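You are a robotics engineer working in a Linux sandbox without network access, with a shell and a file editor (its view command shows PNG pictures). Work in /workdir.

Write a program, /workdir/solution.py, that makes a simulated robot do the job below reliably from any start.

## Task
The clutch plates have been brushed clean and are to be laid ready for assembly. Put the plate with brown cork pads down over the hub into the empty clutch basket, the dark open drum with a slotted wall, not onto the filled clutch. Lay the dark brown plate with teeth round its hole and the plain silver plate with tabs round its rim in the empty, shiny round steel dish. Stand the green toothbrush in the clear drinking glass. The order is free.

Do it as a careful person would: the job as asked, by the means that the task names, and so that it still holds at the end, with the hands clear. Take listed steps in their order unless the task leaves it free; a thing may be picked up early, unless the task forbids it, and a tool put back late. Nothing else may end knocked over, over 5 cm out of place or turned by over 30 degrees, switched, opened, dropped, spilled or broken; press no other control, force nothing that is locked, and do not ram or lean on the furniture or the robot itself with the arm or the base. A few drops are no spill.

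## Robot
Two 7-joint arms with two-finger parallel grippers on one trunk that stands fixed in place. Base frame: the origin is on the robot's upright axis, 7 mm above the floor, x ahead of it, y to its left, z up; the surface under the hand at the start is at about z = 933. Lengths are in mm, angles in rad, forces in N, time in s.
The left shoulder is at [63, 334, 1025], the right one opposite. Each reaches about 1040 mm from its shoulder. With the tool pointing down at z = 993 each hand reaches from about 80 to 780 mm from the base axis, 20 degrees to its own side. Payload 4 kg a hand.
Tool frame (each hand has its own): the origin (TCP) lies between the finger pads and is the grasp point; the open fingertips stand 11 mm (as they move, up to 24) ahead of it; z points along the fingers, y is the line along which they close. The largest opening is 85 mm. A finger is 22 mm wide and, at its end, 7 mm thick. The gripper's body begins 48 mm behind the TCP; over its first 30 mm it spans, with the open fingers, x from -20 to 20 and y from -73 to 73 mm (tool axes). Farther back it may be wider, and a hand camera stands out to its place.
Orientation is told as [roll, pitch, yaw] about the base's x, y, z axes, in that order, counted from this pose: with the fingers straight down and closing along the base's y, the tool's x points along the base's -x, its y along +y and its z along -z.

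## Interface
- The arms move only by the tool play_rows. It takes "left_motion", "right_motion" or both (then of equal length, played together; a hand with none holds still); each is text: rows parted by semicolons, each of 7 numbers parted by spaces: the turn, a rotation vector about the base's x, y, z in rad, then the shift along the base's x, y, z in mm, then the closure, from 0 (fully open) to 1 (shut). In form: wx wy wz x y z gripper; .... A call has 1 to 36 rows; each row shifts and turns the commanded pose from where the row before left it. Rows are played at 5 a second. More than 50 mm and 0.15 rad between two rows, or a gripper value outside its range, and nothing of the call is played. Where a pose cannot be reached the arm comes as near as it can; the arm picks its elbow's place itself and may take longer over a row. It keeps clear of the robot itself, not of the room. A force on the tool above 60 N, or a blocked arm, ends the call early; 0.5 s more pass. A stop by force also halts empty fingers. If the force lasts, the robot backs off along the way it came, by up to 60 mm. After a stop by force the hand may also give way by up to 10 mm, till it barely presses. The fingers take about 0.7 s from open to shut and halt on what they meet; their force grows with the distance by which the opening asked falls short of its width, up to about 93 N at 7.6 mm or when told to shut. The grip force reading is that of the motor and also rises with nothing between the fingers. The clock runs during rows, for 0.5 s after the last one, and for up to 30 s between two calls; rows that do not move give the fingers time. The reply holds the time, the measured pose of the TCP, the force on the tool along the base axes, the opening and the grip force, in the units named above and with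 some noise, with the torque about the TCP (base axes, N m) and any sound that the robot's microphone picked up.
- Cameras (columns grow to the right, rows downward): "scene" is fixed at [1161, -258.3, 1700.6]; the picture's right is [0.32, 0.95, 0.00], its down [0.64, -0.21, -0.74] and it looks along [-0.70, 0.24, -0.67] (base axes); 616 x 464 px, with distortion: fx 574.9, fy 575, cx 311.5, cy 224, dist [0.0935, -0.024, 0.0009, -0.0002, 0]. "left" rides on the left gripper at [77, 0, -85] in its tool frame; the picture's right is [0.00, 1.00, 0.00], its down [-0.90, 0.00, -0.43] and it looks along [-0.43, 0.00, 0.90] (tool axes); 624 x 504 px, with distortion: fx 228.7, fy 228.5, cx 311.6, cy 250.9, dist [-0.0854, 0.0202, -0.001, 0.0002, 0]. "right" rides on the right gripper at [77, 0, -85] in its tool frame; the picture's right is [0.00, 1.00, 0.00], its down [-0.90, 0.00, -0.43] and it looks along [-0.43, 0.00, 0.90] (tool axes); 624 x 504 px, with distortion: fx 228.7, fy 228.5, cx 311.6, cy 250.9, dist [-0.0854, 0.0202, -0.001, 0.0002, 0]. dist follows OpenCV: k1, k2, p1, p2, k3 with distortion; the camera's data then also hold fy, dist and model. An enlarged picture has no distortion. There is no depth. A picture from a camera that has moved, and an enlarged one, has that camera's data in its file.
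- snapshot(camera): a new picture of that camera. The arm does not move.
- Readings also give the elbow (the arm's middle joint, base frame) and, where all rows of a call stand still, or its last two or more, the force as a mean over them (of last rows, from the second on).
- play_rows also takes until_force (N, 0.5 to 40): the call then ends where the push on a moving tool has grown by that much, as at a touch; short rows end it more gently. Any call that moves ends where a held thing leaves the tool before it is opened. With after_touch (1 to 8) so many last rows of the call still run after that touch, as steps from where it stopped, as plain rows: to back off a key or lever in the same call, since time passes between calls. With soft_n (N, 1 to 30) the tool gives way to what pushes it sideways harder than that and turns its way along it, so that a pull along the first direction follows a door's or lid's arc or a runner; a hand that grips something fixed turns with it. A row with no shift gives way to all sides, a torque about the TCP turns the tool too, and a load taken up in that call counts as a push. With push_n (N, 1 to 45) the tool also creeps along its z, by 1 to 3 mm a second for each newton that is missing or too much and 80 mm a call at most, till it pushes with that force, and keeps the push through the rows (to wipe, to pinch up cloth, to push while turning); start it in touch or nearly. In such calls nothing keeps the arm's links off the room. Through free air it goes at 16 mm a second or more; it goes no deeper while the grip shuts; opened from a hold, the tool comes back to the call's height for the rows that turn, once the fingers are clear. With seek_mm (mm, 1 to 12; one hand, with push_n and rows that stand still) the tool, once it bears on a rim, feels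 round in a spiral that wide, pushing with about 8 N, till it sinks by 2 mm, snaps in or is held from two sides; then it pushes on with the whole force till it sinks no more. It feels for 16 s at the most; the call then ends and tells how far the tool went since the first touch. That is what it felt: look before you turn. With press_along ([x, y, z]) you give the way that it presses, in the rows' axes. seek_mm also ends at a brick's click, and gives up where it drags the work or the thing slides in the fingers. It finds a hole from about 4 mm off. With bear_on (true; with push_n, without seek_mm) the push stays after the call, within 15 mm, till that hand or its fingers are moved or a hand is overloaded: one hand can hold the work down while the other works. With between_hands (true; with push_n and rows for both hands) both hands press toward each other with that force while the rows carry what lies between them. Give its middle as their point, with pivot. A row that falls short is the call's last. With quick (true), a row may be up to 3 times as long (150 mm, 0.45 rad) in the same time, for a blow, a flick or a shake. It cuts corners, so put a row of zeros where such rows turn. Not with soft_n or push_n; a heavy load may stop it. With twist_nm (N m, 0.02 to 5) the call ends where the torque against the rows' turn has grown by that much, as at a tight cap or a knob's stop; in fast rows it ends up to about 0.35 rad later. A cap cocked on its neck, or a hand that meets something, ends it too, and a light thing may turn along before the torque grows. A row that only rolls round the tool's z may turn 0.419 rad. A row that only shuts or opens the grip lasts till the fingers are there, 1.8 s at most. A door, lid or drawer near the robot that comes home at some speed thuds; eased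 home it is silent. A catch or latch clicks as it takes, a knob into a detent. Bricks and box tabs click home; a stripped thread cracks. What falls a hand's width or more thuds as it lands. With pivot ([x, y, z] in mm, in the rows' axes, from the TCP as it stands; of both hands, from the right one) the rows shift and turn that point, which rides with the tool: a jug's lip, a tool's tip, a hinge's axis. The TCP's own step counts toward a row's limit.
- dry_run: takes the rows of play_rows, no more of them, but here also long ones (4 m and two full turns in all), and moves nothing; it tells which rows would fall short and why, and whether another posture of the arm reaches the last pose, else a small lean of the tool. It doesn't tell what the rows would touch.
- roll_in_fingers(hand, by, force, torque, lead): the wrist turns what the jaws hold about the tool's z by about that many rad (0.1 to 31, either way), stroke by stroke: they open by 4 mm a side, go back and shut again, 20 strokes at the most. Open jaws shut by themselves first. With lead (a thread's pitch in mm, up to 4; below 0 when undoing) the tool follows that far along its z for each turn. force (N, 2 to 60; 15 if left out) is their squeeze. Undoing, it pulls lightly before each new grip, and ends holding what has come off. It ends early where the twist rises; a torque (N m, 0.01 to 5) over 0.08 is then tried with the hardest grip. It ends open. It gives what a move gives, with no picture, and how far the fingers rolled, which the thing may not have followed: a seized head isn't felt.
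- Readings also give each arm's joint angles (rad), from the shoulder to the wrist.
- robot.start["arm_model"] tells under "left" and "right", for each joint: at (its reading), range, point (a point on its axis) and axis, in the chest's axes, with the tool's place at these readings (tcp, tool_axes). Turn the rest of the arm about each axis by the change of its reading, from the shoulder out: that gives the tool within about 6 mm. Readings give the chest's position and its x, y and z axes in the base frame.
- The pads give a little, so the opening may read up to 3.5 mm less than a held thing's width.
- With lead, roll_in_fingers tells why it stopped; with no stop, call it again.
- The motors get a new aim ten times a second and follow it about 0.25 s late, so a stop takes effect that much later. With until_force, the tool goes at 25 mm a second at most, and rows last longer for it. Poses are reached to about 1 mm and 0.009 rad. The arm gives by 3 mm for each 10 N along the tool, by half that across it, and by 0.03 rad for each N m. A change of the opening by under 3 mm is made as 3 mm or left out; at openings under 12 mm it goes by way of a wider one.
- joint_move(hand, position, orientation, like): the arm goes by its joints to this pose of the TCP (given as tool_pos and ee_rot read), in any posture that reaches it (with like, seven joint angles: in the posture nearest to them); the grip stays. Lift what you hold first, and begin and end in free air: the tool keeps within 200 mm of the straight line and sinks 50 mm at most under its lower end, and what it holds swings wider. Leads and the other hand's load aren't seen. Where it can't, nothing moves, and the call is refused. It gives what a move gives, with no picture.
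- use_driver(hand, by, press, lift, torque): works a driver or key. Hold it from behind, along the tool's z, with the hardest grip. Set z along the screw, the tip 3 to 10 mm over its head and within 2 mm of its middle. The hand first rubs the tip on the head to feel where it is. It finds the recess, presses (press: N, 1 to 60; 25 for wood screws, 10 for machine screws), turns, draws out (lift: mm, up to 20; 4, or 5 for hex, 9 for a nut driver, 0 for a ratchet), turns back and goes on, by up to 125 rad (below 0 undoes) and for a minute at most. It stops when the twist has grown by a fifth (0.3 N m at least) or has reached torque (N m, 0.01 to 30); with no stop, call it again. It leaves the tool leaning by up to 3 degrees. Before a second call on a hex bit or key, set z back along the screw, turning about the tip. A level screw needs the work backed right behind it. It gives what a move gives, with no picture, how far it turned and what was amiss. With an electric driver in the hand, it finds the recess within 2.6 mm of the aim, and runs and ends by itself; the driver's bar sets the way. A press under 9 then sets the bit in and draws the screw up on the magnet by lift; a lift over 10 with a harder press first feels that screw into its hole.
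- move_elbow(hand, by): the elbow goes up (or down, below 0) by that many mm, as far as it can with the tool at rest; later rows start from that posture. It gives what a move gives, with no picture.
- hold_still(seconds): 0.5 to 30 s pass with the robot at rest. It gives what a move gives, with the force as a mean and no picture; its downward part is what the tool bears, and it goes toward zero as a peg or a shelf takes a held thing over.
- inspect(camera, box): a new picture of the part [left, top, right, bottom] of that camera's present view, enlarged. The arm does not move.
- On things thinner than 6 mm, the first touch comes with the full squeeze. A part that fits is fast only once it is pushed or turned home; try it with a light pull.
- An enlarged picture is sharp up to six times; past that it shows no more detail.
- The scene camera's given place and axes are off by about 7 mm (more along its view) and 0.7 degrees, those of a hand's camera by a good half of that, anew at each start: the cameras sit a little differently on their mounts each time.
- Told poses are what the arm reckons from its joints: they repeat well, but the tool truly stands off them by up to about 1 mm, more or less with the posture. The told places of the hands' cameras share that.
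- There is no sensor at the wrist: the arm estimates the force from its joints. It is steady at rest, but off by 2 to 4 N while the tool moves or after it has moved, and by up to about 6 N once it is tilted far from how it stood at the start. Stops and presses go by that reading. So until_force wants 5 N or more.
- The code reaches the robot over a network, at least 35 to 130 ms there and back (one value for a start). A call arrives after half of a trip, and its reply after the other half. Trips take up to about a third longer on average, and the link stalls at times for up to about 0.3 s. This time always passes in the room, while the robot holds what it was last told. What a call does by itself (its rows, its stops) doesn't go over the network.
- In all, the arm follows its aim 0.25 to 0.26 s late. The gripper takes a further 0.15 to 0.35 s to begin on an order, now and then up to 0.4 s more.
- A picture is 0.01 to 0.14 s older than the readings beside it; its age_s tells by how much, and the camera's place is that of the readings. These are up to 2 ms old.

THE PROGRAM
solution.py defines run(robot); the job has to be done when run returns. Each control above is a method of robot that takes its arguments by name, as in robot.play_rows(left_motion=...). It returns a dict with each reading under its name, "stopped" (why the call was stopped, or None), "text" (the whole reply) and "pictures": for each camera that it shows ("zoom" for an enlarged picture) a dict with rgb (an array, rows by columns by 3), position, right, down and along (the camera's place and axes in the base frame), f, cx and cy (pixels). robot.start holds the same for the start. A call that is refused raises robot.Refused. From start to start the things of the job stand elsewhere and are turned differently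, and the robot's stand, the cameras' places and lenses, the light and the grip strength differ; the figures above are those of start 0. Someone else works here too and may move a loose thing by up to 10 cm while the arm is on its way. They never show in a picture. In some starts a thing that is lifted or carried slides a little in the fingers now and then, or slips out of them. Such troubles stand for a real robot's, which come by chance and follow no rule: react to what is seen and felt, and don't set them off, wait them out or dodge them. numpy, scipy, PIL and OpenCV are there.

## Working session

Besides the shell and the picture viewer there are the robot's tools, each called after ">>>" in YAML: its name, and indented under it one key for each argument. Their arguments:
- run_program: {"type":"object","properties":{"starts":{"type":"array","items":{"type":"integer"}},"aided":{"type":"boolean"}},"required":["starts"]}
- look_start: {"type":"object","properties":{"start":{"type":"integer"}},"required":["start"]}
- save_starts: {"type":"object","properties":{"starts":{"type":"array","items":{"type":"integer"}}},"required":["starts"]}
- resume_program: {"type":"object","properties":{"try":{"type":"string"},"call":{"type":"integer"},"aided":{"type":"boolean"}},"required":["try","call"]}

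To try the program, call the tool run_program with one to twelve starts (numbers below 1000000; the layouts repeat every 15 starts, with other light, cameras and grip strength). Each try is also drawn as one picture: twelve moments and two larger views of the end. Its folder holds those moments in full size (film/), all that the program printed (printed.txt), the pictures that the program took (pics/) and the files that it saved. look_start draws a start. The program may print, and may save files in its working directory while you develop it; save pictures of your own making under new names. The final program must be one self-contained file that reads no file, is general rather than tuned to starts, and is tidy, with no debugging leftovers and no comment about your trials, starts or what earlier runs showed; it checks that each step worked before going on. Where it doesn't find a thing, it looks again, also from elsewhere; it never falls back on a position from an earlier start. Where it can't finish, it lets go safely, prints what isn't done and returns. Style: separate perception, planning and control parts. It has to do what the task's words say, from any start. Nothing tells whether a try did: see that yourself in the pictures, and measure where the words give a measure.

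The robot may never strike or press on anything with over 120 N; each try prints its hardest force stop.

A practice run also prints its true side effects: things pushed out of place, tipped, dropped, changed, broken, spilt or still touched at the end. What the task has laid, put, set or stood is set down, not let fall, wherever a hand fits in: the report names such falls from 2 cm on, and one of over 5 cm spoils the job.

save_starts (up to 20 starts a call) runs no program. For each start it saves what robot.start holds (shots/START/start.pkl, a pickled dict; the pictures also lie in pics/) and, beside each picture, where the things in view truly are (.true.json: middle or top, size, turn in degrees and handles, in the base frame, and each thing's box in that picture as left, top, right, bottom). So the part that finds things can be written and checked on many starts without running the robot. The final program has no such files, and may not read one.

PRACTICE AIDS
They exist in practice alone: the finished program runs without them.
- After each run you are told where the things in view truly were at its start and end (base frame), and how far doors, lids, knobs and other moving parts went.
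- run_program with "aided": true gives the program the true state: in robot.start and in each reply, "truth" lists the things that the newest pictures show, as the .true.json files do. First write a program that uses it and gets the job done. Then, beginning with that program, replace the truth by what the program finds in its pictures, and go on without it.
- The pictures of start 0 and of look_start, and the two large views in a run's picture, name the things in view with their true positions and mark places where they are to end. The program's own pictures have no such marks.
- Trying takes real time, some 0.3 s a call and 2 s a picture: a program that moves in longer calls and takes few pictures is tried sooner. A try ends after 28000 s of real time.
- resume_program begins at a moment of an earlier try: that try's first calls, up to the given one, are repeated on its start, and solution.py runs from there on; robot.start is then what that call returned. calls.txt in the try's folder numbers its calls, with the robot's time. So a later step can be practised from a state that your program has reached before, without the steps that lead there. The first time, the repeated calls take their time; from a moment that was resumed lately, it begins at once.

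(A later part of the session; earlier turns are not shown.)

```bash
cd /workdir; D=$(ls -d runs/* | tail -1); cut -c1-110 $D/printed.txt
```

```text
== toothed clutch plate ask 25 push 8 tilt 0.0
 touch z1000.8 gap 34.3 f 1 Fz 5.1 | [477, -128, 979] tilt 0 yaw -94.0
 push z1000.8 gap 34.3 f 1 Fz 7.9 | [477, -128, 979] tilt 0 yaw -94.0
 shut  z1002.7 gap 25.2 f 1 Fz 7.9 | [477, -129, 979] tilt 0 yaw -94.0
 lift  z1006.2 gap 25.2 f 0 Fz -2.0 | [477, -128, 979] tilt 0 yaw -95.0
== toothed clutch plate ask 25 push 20 tilt 0.0
 touch z1000.8 gap 34.3 f 0 Fz 4.0 | [477, -128, 979] tilt 0 yaw -95.0
 push z1000.7 gap 34.3 f 3 Fz 19.4 | [477, -128, 979] tilt 0 yaw -95.0
 shut  z1002.7 gap 25.2 f 4 Fz 19.9 | [478, -129, 979] tilt 0 yaw -95.0
 lift  z1003.1 gap 24.8 f 0 Fz 2.6 | [478, -129, 979] tilt 0 yaw -96.0 STOP nd): the held thing left the tool;
== toothed clutch plate ask 22 push 20 tilt 0.0
 touch z1000.8 gap 33.7 f 0 Fz 5.8 | [478, -129, 979] tilt 0 yaw -96.0
 push z1000.7 gap 34.0 f 2 Fz 19.6 | [478, -129, 979] tilt 0 yaw -96.0
 shut  z1003.3 gap 20.7 f 1 Fz 20.2 | [478, -129, 979] tilt 0 yaw -96.0
 lift  z1003.5 gap 20.4 f 0 Fz 1.8 | [478, -129, 979] tilt 0 yaw -96.0 STOP nd): the held thing left the tool;
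== toothed clutch plate ask 25 push 35 tilt 0.0
 touch z1000.9 gap 34.3 f 0 Fz 1.0 | [478, -129, 979] tilt 0 yaw -96.0 STOP nd): the force on the tool changed
 push z1000.7 gap 33.7 f 5 Fz 32.6 | [478, -129, 979] tilt 0 yaw -96.0
 shut  z1002.7 gap 23.6 f 8 Fz 34.5 | [478, -130, 979] tilt 0 yaw -96.0
 lift  z1003.2 gap 25.7 f 0 Fz -2.3 | [478, -130, 979] tilt 0 yaw -96.0 STOP nd): the held thing left the tool
== toothed clutch plate ask 23 push None tilt 15.0
 touch z1002.9 gap 33.7 f 0 Fz 0.5 | [478, -130, 979] tilt 0 yaw -96.0 STOP nd): the force on the tool changed
 shut  z1003.9 gap 22.8 f 1 Fz 1.7 | [479, -130, 979] tilt 0 yaw -97.0
 lift  z1017.8 gap 22.8 f 0 Fz 0.4 | [479, -129, 979] tilt 0 yaw -98.0
== toothed clutch plate ask 23 push 10 tilt 15.0
 touch z1003.1 gap 33.7 f 0 Fz -0.2 | [479, -129, 979] tilt 0 yaw -98.0 STOP nd): the force on the tool change
 push z1002.6 gap 34.0 f 1 Fz 10.2 | [479, -129, 979] tilt 0 yaw -98.0
 shut  z1003.6 gap 25.2 f 22 Fz 11.2 | [479, -132, 979] tilt 0 yaw -97.0
 lift  z1011.9 gap 25.2 f 21 Fz -1.5 | [479, -128, 987] tilt 0 yaw -97.0
 shake z1012.2 gap 25.2 f 22 Fz -2.0 | [479, -128, 987] tilt 0 yaw -97.0
 wait  z1012.3 gap 25.2 f 21 Fz -1.7 | [479, -128, 987] tilt 1 yaw -97.0
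== toothed clutch plate ask 25 push None tilt 5.0
 touch z998.9 gap 34.0 f 0 Fz -0.1 | [479, -128, 979] tilt 0 yaw -97.0 STOP nd): the force on the tool changed
 shut  z1001.4 gap 25.2 f 0 Fz 5.0 | [479, -130, 979] tilt 0 yaw -98.0
 lift  z1014.1 gap 25.2 f 0 Fz -1.6 | [479, -130, 979] tilt 0 yaw -98.0
== toothed clutch plate ask 25 push None tilt 12.0
 touch z996.1 gap 34.0 f 1 Fz 3.8 | [479, -130, 979] tilt 0 yaw -98.0
 shut  z998.9 gap 25.2 f 3 Fz 9.2 | [478, -132, 979] tilt 0 yaw -99.0
 lift  z1007.4 gap 25.2 f 0 Fz 0.7 | [478, -131, 979] tilt 0 yaw -99.0
== tabbed clutch plate ask 20 push None tilt 5.0
 touch z1006.4 gap 29.9 f 0 Fz 1.3 | [545, 240, 984] tilt 0 yaw -93.0 STOP nd): the force on the tool changed 
 shut  z1006.2 gap 20.1 f 0 Fz -2.5 | [544, 240, 984] tilt 0 yaw -93.0
 lift  z1021.5 gap 20.1 f 0 Fz -1.1 | [544, 240, 984] tilt 0 yaw -93.0
== tabbed clutch plate ask 20 push None tilt 12.0
 touch z1010.1 gap 29.9 f 0 Fz 1.3 | [544, 240, 984] tilt 0 yaw -93.0 STOP nd): the force on the tool changed 
 shut  z1010.3 gap 20.1 f 0 Fz 0.4 | [545, 239, 984] tilt 0 yaw -93.0
 lift  z1025.0 gap 20.1 f 0 Fz -0.1 | [545, 239, 984] tilt 0 yaw -93.0
== tabbed clutch plate ask 18 push None tilt 20.0
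 touch z1002.8 gap 30.8 f 0 Fz 1.2 | [558, 239, 984] tilt 0 yaw -93.0 STOP nd): the force on the tool changed 
 shut  z1003.9 gap 18.4 f 0 Fz 5.6 | [557, 239, 984] tilt 0 yaw -93.0
 lift  z1016.8 gap 17.7 f 0 Fz -2.0 | [557, 239, 984] tilt 0 yaw -93.0
== tabbed clutch plate ask 20 push None tilt 0.0
 touch z1006.3 gap 29.6 f 0 Fz 1.7 | [557, 239, 984] tilt 0 yaw -93.0 STOP nd): the force on the tool changed 
 shut  z1008.4 gap 19.6 f 0 Fz 2.8 | [557, 239, 984] tilt 0 yaw -93.0
 lift  z1021.3 gap 19.6 f 0 Fz -0.6 | [557, 239, 984] tilt 0 yaw -93.0
== tabbed clutch plate ask 20 push 8 tilt 0.0
 touch z1006.3 gap 29.6 f 0 Fz 0.3 | [557, 239, 984] tilt 0 yaw -93.0 STOP nd): the force on the tool changed 
 push z1006.3 gap 29.6 f 1 Fz 7.6 | [557, 239, 984] tilt 0 yaw -93.0
 shut  z1008.2 gap 20.1 f 1 Fz 7.4 | [557, 240, 984] tilt 0 yaw -93.0
 lift  z1018.3 gap 19.6 f 0 Fz -0.9 | [557, 240, 984] tilt 0 yaw -93.0
== tabbed clutch plate ask 20 push 20 tilt 0.0
 touch z1006.2 gap 29.6 f 0 Fz -0.9 | [557, 240, 984] tilt 0 yaw -93.0 STOP nd): the force on the tool changed
 push z1006.0 gap 29.9 f 2 Fz 20.8 | [557, 240, 984] tilt 0 yaw -93.0
 shut  z1008.3 gap 20.1 f 0 Fz 1.0 | [558, 240, 984] tilt 0 yaw -93.0 STOP nd): the held thing left the tool; 
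 lift  z1026.3 gap 20.1 f 0 Fz 1.3 | [559, 240, 984] tilt 0 yaw -93.0
 touch z1005.7 gap 36.0 f 0 Fz -0.4 | [559, 240, 984] tilt 0 yaw -93.0 STOP and): the force on the tool change
 drag z1007.3 gap 36.0 f 1 Fz 3.5 | [546, 241, 984] tilt 0 yaw -93.0
== tabbed clutch plate ask 20 push None tilt 0.0
 touch z1005.7 gap 32.0 f 0 Fz 3.4 | [545, 241, 984] tilt 0 yaw -93.0
 shut  z1008.5 gap 20.1 f 0 Fz 6.5 | [545, 241, 984] tilt 0 yaw -93.0
 lift  z1019.0 gap 20.1 f 0 Fz -0.7 | [545, 241, 984] tilt 0 yaw -93.0
== tabbed clutch plate ask 17 push None tilt 0.0
 touch z1005.9 gap 32.0 f 0 Fz 2.8 | [545, 241, 984] tilt 0 yaw -93.0
 shut  z1008.3 gap 16.8 f 0 Fz 6.7 | [546, 241, 984] tilt 0 yaw -93.0
 lift  z1018.7 gap 17.2 f 0 Fz 0.5 | [546, 241, 984] tilt 0 yaw -93.0
== tabbed clutch plate ask 0 push None tilt 0.0
 touch z1006.1 gap 32.0 f 0 Fz -0.2 | [546, 241, 984] tilt 0 yaw -93.0 STOP nd): the force on the tool changed
 shut  z1008.3 gap 0.0 f 83 Fz 4.5 | [550, 241, 984] tilt 0 yaw -93.0
 lift  z1014.2 gap 0.0 f 71 Fz -0.8 | [550, 241, 984] tilt 0 yaw -93.0 STOP nd): the held thing left the tool;
== tabbed clutch plate ask 17 push None tilt 0.0
 touch z1006.1 gap 32.0 f 0 Fz 4.8 | [550, 241, 984] tilt 0 yaw -93.0
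 shut  z1008.5 gap 16.8 f 0 Fz 3.8 | [549, 241, 984] tilt 0 yaw -93.0
 lift  z1020.0 gap 16.8 f 0 Fz -2.1 | [549, 241, 984] tilt 0 yaw -93.0
== tabbed clutch plate ask 17 push None tilt 30.0
 touch z1008.1 gap 32.0 f 0 Fz 2.2 | [549, 241, 984] tilt 0 yaw -93.0 STOP nd): the force on the tool changed 
 shut  z1010.4 gap 16.8 f 0 Fz 5.6 | [549, 241, 984] tilt 0 yaw -93.0
 lift  z1015.9 gap 16.8 f 0 Fz 0.0 | [549, 241, 984] tilt 0 yaw -93.0 STOP nd): the held thing left the tool; 
== tabbed clutch plate ask 17 push None tilt 30.0
 touch z1008.0 gap 32.0 f 0 Fz 2.0 | [549, 241, 984] tilt 0 yaw -93.0 STOP nd): the force on the tool changed 
 shut  z1009.6 gap 19.6 f 16 Fz 6.1 | [549, 241, 984] tilt 0 yaw -92.0
 lift  z1014.9 gap 17.2 f 0 Fz 1.5 | [549, 240, 984] tilt 0 yaw -92.0 STOP nd): the held thing left the tool; 
== cork-lined clutch plate ask 16 push None tilt 8.0
 touch z967.7 gap 32.0 f 0 Fz -0.9 | [695, 202, 935] tilt 0 yaw 35.0
 shut  z967.8 gap 16.0 f 0 Fz -0.8 | [695, 202, 935] tilt 0 yaw 35.0
 lift  z982.7 gap 16.0 f 0 Fz -1.7 | [695, 202, 935] tilt 0 yaw 35.0
== cork-lined clutch plate ask 16 push None tilt 15.0
 touch z960.3 gap 32.0 f 0 Fz 1.2 | [695, 202, 935] tilt 0 yaw 35.0 STOP nd): the force on the tool changed 
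 shut  z961.1 gap 16.0 f 0 Fz 2.5 | [692, 207, 935] tilt 0 yaw 35.0
 lift  z974.0 gap 16.0 f 0 Fz 0.0 | [692, 207, 935] tilt 0 yaw 35.0
== cork-lined clutch plate ask 16 push None tilt 25.0
 touch z957.9 gap 32.0 f 0 Fz -0.6 | [692, 209, 935] tilt 0 yaw 36.0 STOP nd): the force on the tool changed 
 shut  z959.8 gap 20.1 f 23 Fz 1.6 | [687, 212, 935] tilt 0 yaw 39.0
 lift  z971.8 gap 20.1 f 24 Fz -0.8 | [686, 212, 947] tilt 0 yaw 39.0
 shake z959.6 gap 19.6 f 24 Fz -1.5 | [686, 212, 935] tilt 0 yaw 38.0 STOP nd): the force on the tool passed i
 wait  z959.7 gap 19.6 f 24 Fz -1.6 | [686, 212, 935] tilt 0 yaw 38.0
== cork-lined clutch plate ask 16 push None tilt 40.0
 touch z958.0 gap 32.5 f 0 Fz 1.8 | [687, 212, 935] tilt 0 yaw 38.0 STOP nd): the force on the tool changed 
 shut  z958.9 gap 20.4 f 35 Fz 2.5 | [685, 215, 935] tilt 0 yaw 39.0
 lift  z971.7 gap 20.4 f 35 Fz -1.4 | [684, 214, 947] tilt 0 yaw 39.0
 shake z958.8 gap 20.4 f 35 Fz 41.2 | [684, 215, 935] tilt 0 yaw 39.0
 wait  z958.7 gap 20.4 f 35 Fz 40.3 | [684, 214, 935] tilt 0 yaw 39.0
```

```bash
cd /workdir; python3 - <<'E'
import pickle
for s in range(20):
    d=pickle.load(open(f'shots/{s}/start.pkl','rb'));p=d['pictures']
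    print(s,d['left_tool_pos'],d['left_ee_rot'],d['left_joint angles'][2::2],d['right_tool_pos'],d['right_ee_rot'],d['right_joint angles'][2::2],p['scene']['position'],p['scene']['f'],p['left']['f'],p['left']['rgb'].shape[:2])
E
cat > dev/lib.py <<'E'
import numpy as np, pickle, cv2
from scipy.spatial.transform import Rotation

UP = np.array([0.0, 0.0, 1.0])
DOWN_FRAME = np.diag([-1.0, 1.0, -1.0])

def unit(v):
    v = np.asarray(v, float)
    return v / np.maximum(np.linalg.norm(v, axis=-1, keepdims=True), 1e-9)
def heading(angle):
    angle = np.asarray(angle, float)
    return np.stack([np.cos(angle), np.sin(angle), np.zeros_like(angle)], -1)
def wrap(angle, period=2 * np.pi):
    return (angle + period / 2) % period - period / 2
def turn(vector):
    return Rotation.from_rotvec(vector).as_matrix()
def turn_vector(matrix):
    return Rotation.from_matrix(matrix).as_rotvec()
def swing(a, b):
    axis = np.cross(a, b)
    return unit(axis) * np.arctan2(np.linalg.norm(axis), np.dot(a, b))
class Pose:
    def __init__(self, p, R=None):
        self.p = np.array(p, float)
        self.R = np.eye(3) if R is None else np.array(R, float)
    def moved(self, shift): return Pose(self.p + shift, self.R)
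    def raised(self, dz): return self.moved(UP * dz)
    def turned(self, vector, about):
        R = turn(vector)
        return Pose(about + R @ (self.p - about), R @ self.R)
    def world(self, points): return np.asarray(points, float) @ self.R.T + self.p
    def local(self, points): return (np.asarray(points, float) - self.p) @ self.R
    def inverse(self): return Pose(-self.p @ self.R, self.R.T)
    def __matmul__(self, other): return Pose(self.world(other.p), self.R @ other.R)
class Reach:
    def __init__(self, start, hand):
        m = start["arm_model"][hand]
        pt = np.array(m["point"])
        self.shoulder = np.array([pt[0][0], pt[0][1], pt[1][2]]) + start["chest position"]
        self.upper = np.linalg.norm(pt[3] - pt[1]); self.fore = np.linalg.norm(pt[5] - pt[3]); self.hand = np.linalg.norm(m["tcp"] - pt[5])
    def joints(self, pose):
        z = pose.R[:, 2]
        w = pose.p - self.hand * z - self.shoulder
        d = np.linalg.norm(w); e = w / d
        c = np.clip((d * d + self.fore ** 2 - self.upper ** 2) / (2 * d * self.fore), -1, 1)
        f = c * e - np.sqrt(1 - c * c) * unit(UP - e * e[2])
        a = unit(np.cross(z, f)); y = pose.R[:, 1]
        return d, np.arccos(np.clip(f @ z, -1, 1)), np.arctan2(np.cross(a, y) @ z, a @ y)
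def tip(gap): return np.interp(gap,[0,12,23,34,42,59,85],[23.4,23.8,23.7,22.8,21.8,18.7,11.4])
class Arm:
    def __init__(s,robot,hand):
        s.robot=robot;s.hand=hand;s.reach=Reach(robot.start,hand);s.read(robot.start);s.aim=s.pose;s.ask=min(85,s.gap)
    def read(s,r):
        h=s.hand;s.last=r
        s.pose=Pose(r[h+'_tool_pos'],Rotation.from_euler('xyz',r[h+'_ee_rot']).as_matrix()@DOWN_FRAME)
        s.gap=r[h+'_finger_gap'];s.f=r[h+'_finger_force'];s.F=np.array(r[h+'_force'])
    def path(s,a,b,step,ang):
        sw=swing(a.R[:,2],b.R[:,2]);sp=turn_vector((turn(sw)@a.R).T@b.R)[2]
        want=s.reach.joints(b)[2]-s.reach.joints(a)[2]
        sp+=2*np.pi*np.round((want-sp)/(2*np.pi))
        n=int(max(1,np.ceil(np.linalg.norm(b.p-a.p)/step),np.ceil(np.hypot(np.linalg.norm(sw),sp)/ang)))
        return [Pose(a.p+(b.p-a.p)*t,turn(sw*t)@a.R@turn(UP*sp*t)) for t in np.arange(1,n+1)/n]
    def play(s,poses,gaps,**kw):
        for i in range(0,len(poses),36):
            rows=[]
            for q,g in zip(poses[i:i+36],gaps[i:i+36]):
                rows.append(' '.join('%.5f'%x for x in [*turn_vector(q.R@s.aim.R.T),*(q.p-s.aim.p),1-g/85]));s.aim=q;s.ask=g
            r=s.robot.play_rows(**{s.hand+'_motion':';'.join(rows)},**kw);s.read(r)
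            short=[k for k in r if 'out of reach' in k]
            if short: print('!!',r[short[0]])
            if r['stopped'] or short or 'push_n' in kw: s.aim=s.pose;return r
        return r
    def go(s,b=None,gap=None,step=45,ang=0.14,wait=0,**kw):
        b=b or s.aim
        ps=s.path(s.aim,b,step,ang)+[b]*wait
        return s.play(ps,[s.ask if gap is None else gap]*len(ps),**kw)
    def fine(s,b,**kw):
        s.go(b,**kw)
        for i in range(3):
            if np.linalg.norm(s.pose.p-b.p)<0.5 and np.linalg.norm(turn_vector(s.pose.R@b.R.T))<0.006: break
            s.aim=s.pose;s.go(b)
    def up(s,dz,**kw): return s.go(s.aim.raised(dz),**kw)
def frame(x,z=(0,0,-1)):
    z=unit(z);x=np.array(x,float);x=unit(x-z*(x@z));return np.stack([x,np.cross(z,x),z],1)
def U(deg): return heading(np.radians(deg))
def rv(ax,deg): return turn(np.array(ax,float)*np.radians(deg))
N=[0]
def save(r,name):
    pickle.dump(dict(r),open('%03d_%s.pkl'%(N[0],name),'wb'));N[0]+=1
def proj(c,P):
    P=np.atleast_2d(P)-c['position'];z=P@c['along'];x=P@c['right']/z;y=P@c['down']/z
    k=c.get('dist',[0]*5)
    r2=x*x+y*y;f=1+k[0]*r2+k[1]*r2*r2+k[4]*r2**3
    return np.stack([c['cx']+c['f']*(x*f+2*k[2]*x*y+k[3]*(r2+2*x*x)),c['cy']+c.get('fy',c['f'])*(y*f+k[2]*(r2+2*y*y)+2*k[3]*x*y)],-1)
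def zoom(robot,cam,c,P,rad,name):
    u=proj(c,P)[0];d=(np.array(P)-c['position'])@c['along'];h=rad*c['f']/d
    H,W=c['rgb'].shape[:2]
    try: r=robot.inspect(camera=cam,box=[int(max(0,u[0]-h)),int(max(0,u[1]-h)),int(min(W,u[0]+h)),int(min(H,u[1]+h))]);save(r,name);return r
    except robot.Refused as e: print(e)
def hzoom(A,P,rad,name):
    st=A.robot.start;c=dict(st['pictures'][A.hand]);T=A.pose@Pose(st[A.hand+'_tool_pos'],Rotation.from_euler('xyz',st[A.hand+'_ee_rot']).as_matrix()@DOWN_FRAME).inverse()
    c['position']=T.world(c['position'])
    for k in ('right','down','along'): c[k]=T.R@c[k]
    return zoom(A.robot,A.hand,c,P,rad,name)
def szoom(robot,P,rad,name): return zoom(robot,'scene',robot.start['pictures']['scene'],P,rad,name)
def truth(r,name):
    for o in r['truth']:
        if o['name']==name: return o
def st(A,name):
    o=truth(A.last,name);r=A.last
    return 'z%.1f gap %.1f f %.0f Fz %.1f | %s tilt %s yaw %d'%(A.pose.p[2],A.gap,A.f,A.F[2],[int(v) for v in o['centre']],o['tilt'],o['yaw'])+(' STOP'+('-left' if 'left the' in r['stopped'] else '') if r['stopped'] else '')
CK='cork-lined clutch plate';TB='tabbed clutch plate';TO='toothed clutch plate';BK='empty clutch basket';DI='steel parts dish';BR='green toothbrush';GL='tumbler'
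def ringpose(c,ang,rm,pitch=0,xo=0,flip=1,gap=23):
    """c: centre of underside. pitch>0: tip towards +tangent. xo: radial line ahead of the low corner"""
    u=U(ang);t=np.cross(UP,u);th=np.radians(pitch)
    z=-UP*np.cos(th)+t*np.sin(th);R=frame(t*flip,z)
    if pitch==0: low=R@[0,0,tip(gap)];xo=0
    else: low=min((R@np.array([x,0,tip(gap)]) for x in (-11,11)),key=lambda v:v[2])
    return Pose(np.array(c,float)+u*rm-low-t*np.sign(pitch)*xo,R)
E
cat dev/lib.py > solution.py; cat >> solution.py <<'E'
def trial(A,name,z,ang,rm,pitch,xo,g0,g1,push,flip=1):
    o=truth(A.last,name);P=ringpose(o['centre'][:2]+[z],ang,rm,pitch,xo,flip,g0)
    A.go(P.raised(14),gap=g0);A.fine(P.raised(5))
    A.go(P.raised(-8),step=1.5,until_force=6);T=A.pose;z0=T.p[2]-P.p[2]
    if push:
        A.go(wait=2,push_n=push);A.go(gap=g1,wait=2,push_n=push)
    else: A.go(gap=g1,wait=2)
    s=st(A,name);dz=A.pose.p[2]-T.p[2]-(tip(A.gap)-tip(g0))*np.cos(np.radians(pitch))
    A.up(18,step=3)
    ok=truth(A.last,name)['centre'][2]>z+4;s2=st(A,name)
    if ok:
        A.up(45);A.up(-45);s2=st(A,name)
        A.go(T.raised(-3),step=4,until_force=6)
    print(name[:6],'ang',ang,'pitch',pitch,'xo',xo,'ask',g1,'push',push,'OK ' if ok else 'no ','touch %.1f rise %.1f'%(z0,dz),s.split('|')[0],'>>',s2)
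    A.go(gap=g0,wait=1);A.aim=A.pose;A.go(P.raised(14))
def run(robot):
    L=Arm(robot,'left');R=Arm(robot,'right')
    R.go(Pose([300,-430,1230],R.aim.R))
    L.go(ringpose([515,242,1060],86+30,39.5,-15,flip=-1))
    for pitch in (-8,-15,-25,-40):
        for xo,g1,push in [(1,18,10),(4,18,10),(1,15,10),(1,18,0),(1,17,25)]:
            trial(L,TB,983,56,39.5,pitch,xo,29,g1,push,-1)
E
```

```text
0 [321.1, 196.3, 1216.2] [0.002, 0.0, 0.0] [0.162, 0.005, 2.665] [349.3, -139.8, 1215.9] [0.0, 0.0, 0.0] [-0.035, 0.003, 2.56] [1161.  -258.3 1700.6] 574.9 228.7 (504, 624)
1 [293.6, 590.9, 1225.8] [0.002, -0.001, -0.002] [0.091, -0.012, -2.283] [353.4, -127.6, 1225.3] [0.002, 0.002, 0.002] [-0.073, 0.009, 2.532] [ 792.2  595.4 2017.9] 436.4 228.7 (504, 624)
2 [309.1, 575.8, 1247.6] [0.0, 0.0, 0.0] [0.12, -0.017, -2.34] [346.2, -146.8, 1225.7] [-0.002, -0.002, 0.0] [-0.045, 0.007, 2.571] [ 592.7  794.4 1909.1] 451.3 228.7 (504, 624)
3 [277.4, 604.2, 1215.9] [0.0, 0.0, 0.0] [0.806, -0.091, -2.126] [362.4, -101.5, 1216.4] [0.0, 0.0, 0.0] [0.014, -0.003, 2.501] [ 817.8 -667.1 1683.9] 606.3 228.7 (504, 624)
4 [259.7, 615.4, 1218.7] [0.0, 0.0, 0.0] [0.091, -0.01, -2.166] [458.3, -42.2, 1218.8] [0.002, -0.002, 0.0] [-0.082, 0.044, 2.498] [1315.8   81.4 1727.6] 602.3 228.7 (504, 624)
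5 [351.7, 133.0, 1263.1] [0.0, 0.0, 0.0] [-0.099, 0.017, 2.534] [360.6, -107.0, 1230.5] [0.0, 0.0, 0.0] [-0.033, 0.007, 2.499] [ 855.   514.1 1799.6] 405.9 228.7 (504, 624)
6 [313.6, 208.3, 1224.1] [0.0, 0.0, 0.0] [0.363, 0.023, 2.667] [375.1, -29.2, 1224.0] [0.0, 0.0, 0.0] [0.016, -0.005, 2.388] [ 969.2 -457.  1818.1] 497.5 228.7 (504, 624)
7 [333.1, 174.8, 1219.8] [0.0, 0.0, 0.0] [0.003, 0.0, 2.63] [338.8, -163.2, 1220.0] [0.0, 0.002, 0.0] [-0.007, 0.0, 2.606] [1120.7  164.7 1856.4] 399.8 228.7 (504, 624)
8 [278.4, 603.7, 1240.5] [0.0, 0.0, -0.002] [0.227, -0.031, -2.206] [359.2, -112.6, 1220.5] [0.0, 0.0, -0.001] [-0.059, 0.01, 2.505] [1398.3 -174.9 1649.5] 587.3 228.7 (504, 624)
9 [352.7, 129.4, 1222.2] [0.0, 0.0, -0.002] [0.017, -0.002, 2.55] [352.7, -131.7, 1221.9] [0.0, 0.0, -0.002] [-0.031, 0.003, 2.545] [ 629.7 -829.4 1688.4] 523.0 228.7 (504, 624)
10 [305.8, 579.6, 1225.1] [0.0, 0.0, 0.0] [0.202, -0.024, -2.318] [362.3, -102.1, 1224.7] [0.0, 0.002, 0.0] [-0.021, 0.003, 2.496] [1234.9   33.7 1895.5] 505.5 228.7 (504, 624)
11 [332.7, 175.3, 1230.0] [0.0, 0.0, -0.002] [-0.129, 0.005, 2.625] [350.9, -136.0, 1230.2] [0.0, 0.0, 0.0] [-0.059, 0.009, 2.548] [1082.4  167.9 1882. ] 420.9 228.7 (504, 624)
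12 [277.7, 604.0, 1241.5] [-0.002, 0.002, 0.0] [0.309, -0.04, -2.192] [369.4, -73.6, 1221.0] [0.002, 0.0, 0.0] [0.04, -0.01, 2.463] [ 857.9 -467.2 1861.7] 494.4 228.7 (504, 624)
13 [314.1, 207.3, 1219.0] [0.0, 0.0, 0.0] [0.902, 0.103, 2.562] [358.6, -114.0, 1219.6] [0.0, -0.002, 0.0] [-0.093, 0.016, 2.503] [ 826.   452.1 1884.6] 393.7 228.7 (504, 624)
14 [309.6, 212.1, 1249.5] [-0.002, 0.0, -0.002] [0.695, 0.051, 2.642] [369.1, -70.9, 1223.9] [0.0, -0.002, 0.002] [0.07, -0.017, 2.464] [1267.9  259.4 1699.5] 453.1 228.7 (504, 624)
15 [294.5, 589.7, 1215.8] [0.0, 0.0, 0.0] [0.37, -0.04, -2.255] [349.3, -140.6, 1245.4] [0.002, -0.002, 0.0] [-0.028, 0.003, 2.56] [1064.9  460.2 1894.9] 522.7 228.7 (504, 624)
16 [293.1, 590.4, 1225.1] [-0.002, 0.0, -0.002] [0.166, -0.021, -2.272] [367.7, -80.2, 1225.8] [0.0, -0.002, -0.002] [-0.098, 0.024, 2.44] [1139.3  591.4 1810.3] 488.2 228.7 (504, 624)
17 [338.1, 165.7, 1225.6] [-0.002, -0.002, 0.0] [0.005, 0.0, 2.613] [357.4, -117.4, 1253.8] [0.0, 0.0, 0.0] [-0.075, 0.016, 2.51] [1353.  -282.1 1645.1] 539.6 228.7 (504, 624)
18 [276.5, 604.8, 1249.5] [0.0, 0.0, 0.0] [0.386, -0.056, -2.175] [367.7, -79.4, 1216.0] [0.0, 0.0, 0.0] [-0.035, 0.009, 2.454] [ 634.  1025.6 1644.3] 629.7 228.7 (504, 624)
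19 [258.9, 617.7, 1218.4] [0.0, 0.0, 0.0] [0.82, -0.094, -2.056] [369.3, -66.1, 1238.5] [-0.002, 0.0, 0.003] [-0.031, 0.01, 2.435] [ 966.   628.4 1912.7] 473.2 228.7 (504, 624)
```

>>> run_program:
  starts: [0]
  aided: true

```text
start 0: the program ran to its end; ended at 273 s after 223 calls; force stops 0; side effects: offcut was pushed out of place; picture: runs/007_start0/film.png
truly, at the start (base frame, mm): cork-lined clutch plate middle [695.0, 202.0, 935.0], turned 35.0 degrees; clutch basket top [562.0, 66.0, 936.0], turned -94.0 degrees; toothed clutch plate middle [477.0, -128.0, 979.0], turned -94.0 degrees; steel parts dish middle [718.0, 15.0, 954.0], turned -94.0 degrees; tabbed clutch plate middle [515.0, 242.0, 984.0], turned -94.0 degrees; green toothbrush middle [382.0, 206.0, 940.0], turned 118.0 degrees; tumbler middle [475.0, -292.0, 979.0], turned 57.0 degrees; wood offcut middle [477.0, -128.0, 955.0], turned -4.0 degrees; wood offcut middle [545.0, 248.0, 958.0], turned -94.0 degrees; empty clutch basket middle [562.0, 66.0, 958.0], turned -94.0 degrees
truly, at the end (base frame, mm): cork-lined clutch plate middle [728.0, 193.0, 935.0], turned 25.0 degrees; clutch basket top [562.0, 66.0, 936.0], turned -94.0 degrees; toothed clutch plate middle [477.0, -128.0, 979.0], turned -94.0 degrees; steel parts dish middle [718.0, 15.0, 954.0], turned -94.0 degrees; tabbed clutch plate middle [501.0, 247.0, 934.0], turned -105.0 degrees; green toothbrush middle [382.0, 206.0, 940.0], turned 118.0 degrees; tumbler middle [475.0, -292.0, 979.0], turned 57.0 degrees; wood offcut middle [623.0, 252.0, 958.0], turned -104.0 degrees; empty clutch basket middle [562.0, 66.0, 958.0], turned -94.0 degrees; oiling brush middle [531.0, -598.0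, 940.0], turned 86.0 degrees; wood offcut middle [477.0, -128.0, 955.0], turned -4.0 degrees
tilt 0 yaw -89 STOP-left
tabbed ang 56 pitch -15 xo 1 ask 18 push 10 OK  touch 0.2 rise -0.1 z1008.9 gap 20.7 f 23 Fz 11.7  >> z1020.2 gap 20.7 f 22 Fz -1.9 | [530, 245, 995] tilt 0 yaw -89
tabbed ang 56 pitch -15 xo 4 ask 18 push 10 OK  touch 0.2 rise -0.2 z1008.8 gap 21.2 f 23 Fz 11.1  >> z1020.3 gap 17.2 f 0 Fz -1.2 | [525, 247, 984] tilt 0 yaw -93 STOP-left
tabbed ang 56 pitch -15 xo 1 ask 15 push 10 no  touch 0.2 rise 1.6 z1010.7 gap 13.6 f 0 Fz -0.4  >> z1028.4 gap 13.6 f 0 Fz -0.1 | [527, 252, 984] tilt 0 yaw -88
tabbed ang 56 pitch -15 xo 1 ask 18 push 0 no  touch 0.2 rise 1.0 z1010.0 gap 18.4 f 0 Fz 3.9  >> z1026.1 gap 18.4 f 0 Fz -0.2 | [527, 251, 984] tilt 0 yaw -88
tabbed ang 56 pitch -15 xo 1 ask 17 push 25 no  touch 0.1 rise 0.0 z1008.9 gap 20.7 f 28 Fz 25.8  >> z1010.6 gap 16.3 f 0 Fz 0.0 | [532, 249, 984] tilt 0 yaw -88 STOP-left
tabbed ang 56 pitch -25 xo 1 ask 18 push 10 OK  touch 0.3 rise -0.2 z1009.3 gap 20.7 f 15 Fz 12.2  >> z1021.9 gap 18.4 f 0 Fz -0.6 | [530, 249, 984] tilt 0 yaw -93
tabbed ang 56 pitch -25 xo 4 ask 18 push 10 OK  touch 0.0 rise -0.2 z1009.0 gap 20.7 f 15 Fz 10.7  >> z1020.5 gap 20.7 f 14 Fz 0.6 | [531, 248, 996] tilt 1 yaw -96
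tabbed ang 56 pitch -25 xo 1 ask 15 push 10 OK  touch 0.2 rise -0.2 z1009.2 gap 20.7 f 53 Fz 12.5  >> z1019.9 gap 20.7 f 52 Fz -0.5 | [532, 250, 994] tilt 0 yaw -97
tabbed ang 56 pitch -25 xo 1 ask 18 push 0 OK  touch 0.1 rise -0.1 z1009.2 gap 21.2 f 16 Fz 2.4  >> z1026.5 gap 21.2 f 16 Fz -0.5 | [530, 250, 1001] tilt 0 yaw -97
tabbed ang 56 pitch -25 xo 1 ask 17 push 25 no  touch 0.2 rise -0.2 z1009.2 gap 21.2 f 31 Fz 28.0  >> z1009.2 gap 20.7 f 30 Fz 2.6 | [537, 245, 984] tilt 0 yaw -97
tabbed ang 56 pitch -40 xo 1 ask 18 push 10 OK  touch 0.2 rise -0.1 z1008.3 gap 20.7 f 18 Fz 11.3  >> z1021.3 gap 20.7 f 19 Fz 0.4 | [538, 244, 997] tilt 0 yaw -100
tabbed ang 56 pitch -40 xo 4 ask 18 push 10 OK  touch 0.4 rise -0.3 z1008.3 gap 20.4 f 23 Fz 14.1  >> z1020.1 gap 20.1 f 20 Fz -1.2 | [543, 242, 994] tilt 1 yaw -98
tabbed ang 56 pitch -40 xo 1 ask 15 push 10 OK  touch 0.2 rise -0.1 z1008.3 gap 20.7 f 53 Fz 11.8  >> z1020.6 gap 20.7 f 54 Fz 0.7 | [542, 242, 996] tilt 0 yaw -100
tabbed ang 56 pitch -40 xo 1 ask 18 push 0 no  touch -7.2 rise -0.4 z1000.6 gap 18.4 f 0 Fz 2.8  >> z1018.9 gap 18.4 f 0 Fz 1.4 | [501, 254, 960] tilt 31 yaw -103
tabbed ang 56 pitch -40 xo 1 ask 17 push 25 no  touch -8.2 rise -17.8 z982.2 gap 16.3 f 0 Fz 1.8  >> z1000.2 gap 16.3 f 0 Fz 1.4 | [501, 247, 934] tilt 0 yaw -105
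```

```bash
cd /workdir; D=$(ls -d runs/* | tail -1); cut -c1-190 $D/printed.txt | head -9
```

```text
tabbed ang 56 pitch -8 xo 1 ask 18 push 10 no  touch 0.2 rise -0.1 z1008.1 gap 20.7 f 20 Fz 11.1  >> z1009.7 gap 17.7 f 0 Fz 0.6 | [517, 243, 984] tilt 0 yaw -95 STOP-left
tabbed ang 56 pitch -8 xo 4 ask 18 push 10 no  touch 0.2 rise 0.1 z1008.3 gap 20.7 f 14 Fz 9.6  >> z1009.9 gap 18.4 f 0 Fz 1.0 | [517, 242, 984] tilt 0 yaw -95 STOP-left
tabbed ang 56 pitch -8 xo 1 ask 15 push 10 no  touch -0.0 rise 1.9 z1010.0 gap 15.1 f 0 Fz 2.2  >> z1026.8 gap 15.1 f 0 Fz -0.1 | [523, 246, 984] tilt 0 yaw -94
tabbed ang 56 pitch -8 xo 1 ask 18 push 0 no  touch 0.2 rise 1.3 z1009.5 gap 18.4 f 0 Fz 3.9  >> z1026.1 gap 18.4 f 0 Fz -0.7 | [524, 247, 984] tilt 0 yaw -94
tabbed ang 56 pitch -8 xo 1 ask 17 push 25 no  touch 0.2 rise 0.1 z1008.3 gap 20.7 f 28 Fz 25.6  >> z1009.7 gap 14.5 f 0 Fz 0.3 | [529, 246, 984] tilt 0 yaw -89 STOP-left
tabbed ang 56 pitch -15 xo 1 ask 18 push 10 OK  touch 0.2 rise -0.1 z1008.9 gap 20.7 f 23 Fz 11.7  >> z1020.2 gap 20.7 f 22 Fz -1.9 | [530, 245, 995] tilt 0 yaw -89
tabbed ang 56 pitch -15 xo 4 ask 18 push 10 OK  touch 0.2 rise -0.2 z1008.8 gap 21.2 f 23 Fz 11.1  >> z1020.3 gap 17.2 f 0 Fz -1.2 | [525, 247, 984] tilt 0 yaw -93 STOP-left
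tabbed ang 56 pitch -15 xo 1 ask 15 push 10 no  touch 0.2 rise 1.6 z1010.7 gap 13.6 f 0 Fz -0.4  >> z1028.4 gap 13.6 f 0 Fz -0.1 | [527, 252, 984] tilt 0 yaw -88
tabbed ang 56 pitch -15 xo 1 ask 18 push 0 no  touch 0.2 rise 1.0 z1010.0 gap 18.4 f 0 Fz 3.9  >> z1026.1 gap 18.4 f 0 Fz -0.2 | [527, 251, 984] tilt 0 yaw -88
```

```bash
cd /workdir; cat >> dev/lib.py <<'E'
def grab(A,name,z,ang,rm,pitch,xo,g0,g1,flip=1,dz=0,push=0):
    o=truth(A.last,name);P=ringpose(o['centre'][:2]+[z],ang,rm,pitch,xo,flip,g0)
    A.go(P.raised(14),gap=g0);A.fine(P.raised(5))
    A.go(P.raised(-8),step=1.5,until_force=6);T=A.pose;z0=T.p[2]-P.p[2]
    if dz: A.up(dz)
    if push:
        A.go(wait=2,push_n=push,press_along=[0,0,-1]);A.go(gap=g1,wait=2,push_n=push,press_along=[0,0,-1])
    else: A.go(gap=g1,wait=2)
    s=st(A,name);rise=A.pose.p[2]-T.p[2]-(tip(A.gap)-tip(g0))*np.cos(np.radians(pitch))
    A.up(18,step=3)
    ok=truth(A.last,name)['centre'][2]>z+4
    return ok,T,'%s ang %d pitch %d xo %d ask %d dz %.1f push %d %s touch %.1f rise %.1f %s'%(name[:6],ang,pitch,xo,g1,dz,push,'OK ' if ok else 'no ',z0,rise,s.split('|')[0][7:])
def trial(A,name,z,ang,rm,pitch,xo,g0,g1,flip=1,dz=0,push=0):
    ok,T,s=grab(A,name,z,ang,rm,pitch,xo,g0,g1,flip,dz,push);s2=st(A,name)
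    if ok:
        a=A.aim;A.go(a.raised(60).turned(UP*0.5,a.p));A.read(A.robot.hold_still(seconds=10));A.go(a);s2=st(A,name)
        A.go(T.raised(-3),step=4,until_force=6)
    print(s,'>>',s2)
    A.go(gap=g0,wait=1);A.aim=A.pose;A.go(T.raised(14))
E
cat dev/lib.py > solution.py; cat >> solution.py <<'E'
def run(robot):
    L=Arm(robot,'left');R=Arm(robot,'right')
    zt=truth(L.last,CK)['foot_top_z'][0];x=truth(L.last,CK)['centre'][0]
    if x==695:
        R.go(Pose([300,-430,1230],R.aim.R))
        L.go(ringpose([515,242,1060],56,39.5,-35,flip=-1))
        for pitch in (-33,-45,-55):
            for xo,g1,dz in [(0,16,0),(0,14,0),(0,0,0),(0,15,0.5)]:
                trial(L,TB,983,56,39.5,pitch,xo,29,g1,-1,dz)
    elif x==704:
        R.go(ringpose([514,-103,1100],-60,37.5,35,flip=1))
        for pitch in (33,45,55):
            for xo,g1,dz,ang in [(0,20,0,-30),(0,18,0,-37),(0,0,0,-30),(0,19,0,-90)]:
                trial(R,TO,987,ang,37.5,pitch,xo,34,g1,1,dz)
    else:
        R.go(Pose([300,-430,1230],R.aim.R))
        o=truth(L.last,CK);b=truth(L.last,BK);s=o['size'][0]/111.6
        ang=o['yaw']+30+60*round((90-o['yaw']-30)/60)
        L.go(ringpose(o['centre'][:2]+[1100],ang,39.5*s,-45,flip=-1))
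        ok,T,txt=grab(L,CK,zt,ang,39.5*s,-45,0,29,14,-1);print(txt)
        L.up(80)
        ang=b['yaw']+30+60*round((65-b['yaw']-30)/60);u=U(ang)
        c=np.array(b['centre'][:2]+[zt]);print(b)
        P=ringpose(c,ang,39.5*s,-45,0,-1)
        L.go(P.raised(90));L.fine(P.raised(58));print(st(L,CK))
        e=c-truth(L.last,CK)['centre'];e[2]=0;P=P.moved(e)
        for off in (0,1.5,3,4.5,6,2):
            Q=P.moved(u*off)
            L.fine(Q.raised(56));L.go(Q.raised(5),step=1.5,until_force=5);print(off,'tip height',L.pose.p[2]-P.p[2],st(L,CK),truth(L.last,BK)['centre'])
            hzoom(L,c+UP*30,75,'h');szoom(robot,c+UP*30,70,'s')
            if off!=2: L.up(30,step=4)
        L.go(gap=25,wait=3);print(st(L,CK));L.up(40,step=5);print(st(L,CK));szoom(robot,c+UP*30,70,'s')
E
```

```text
(no output)
```

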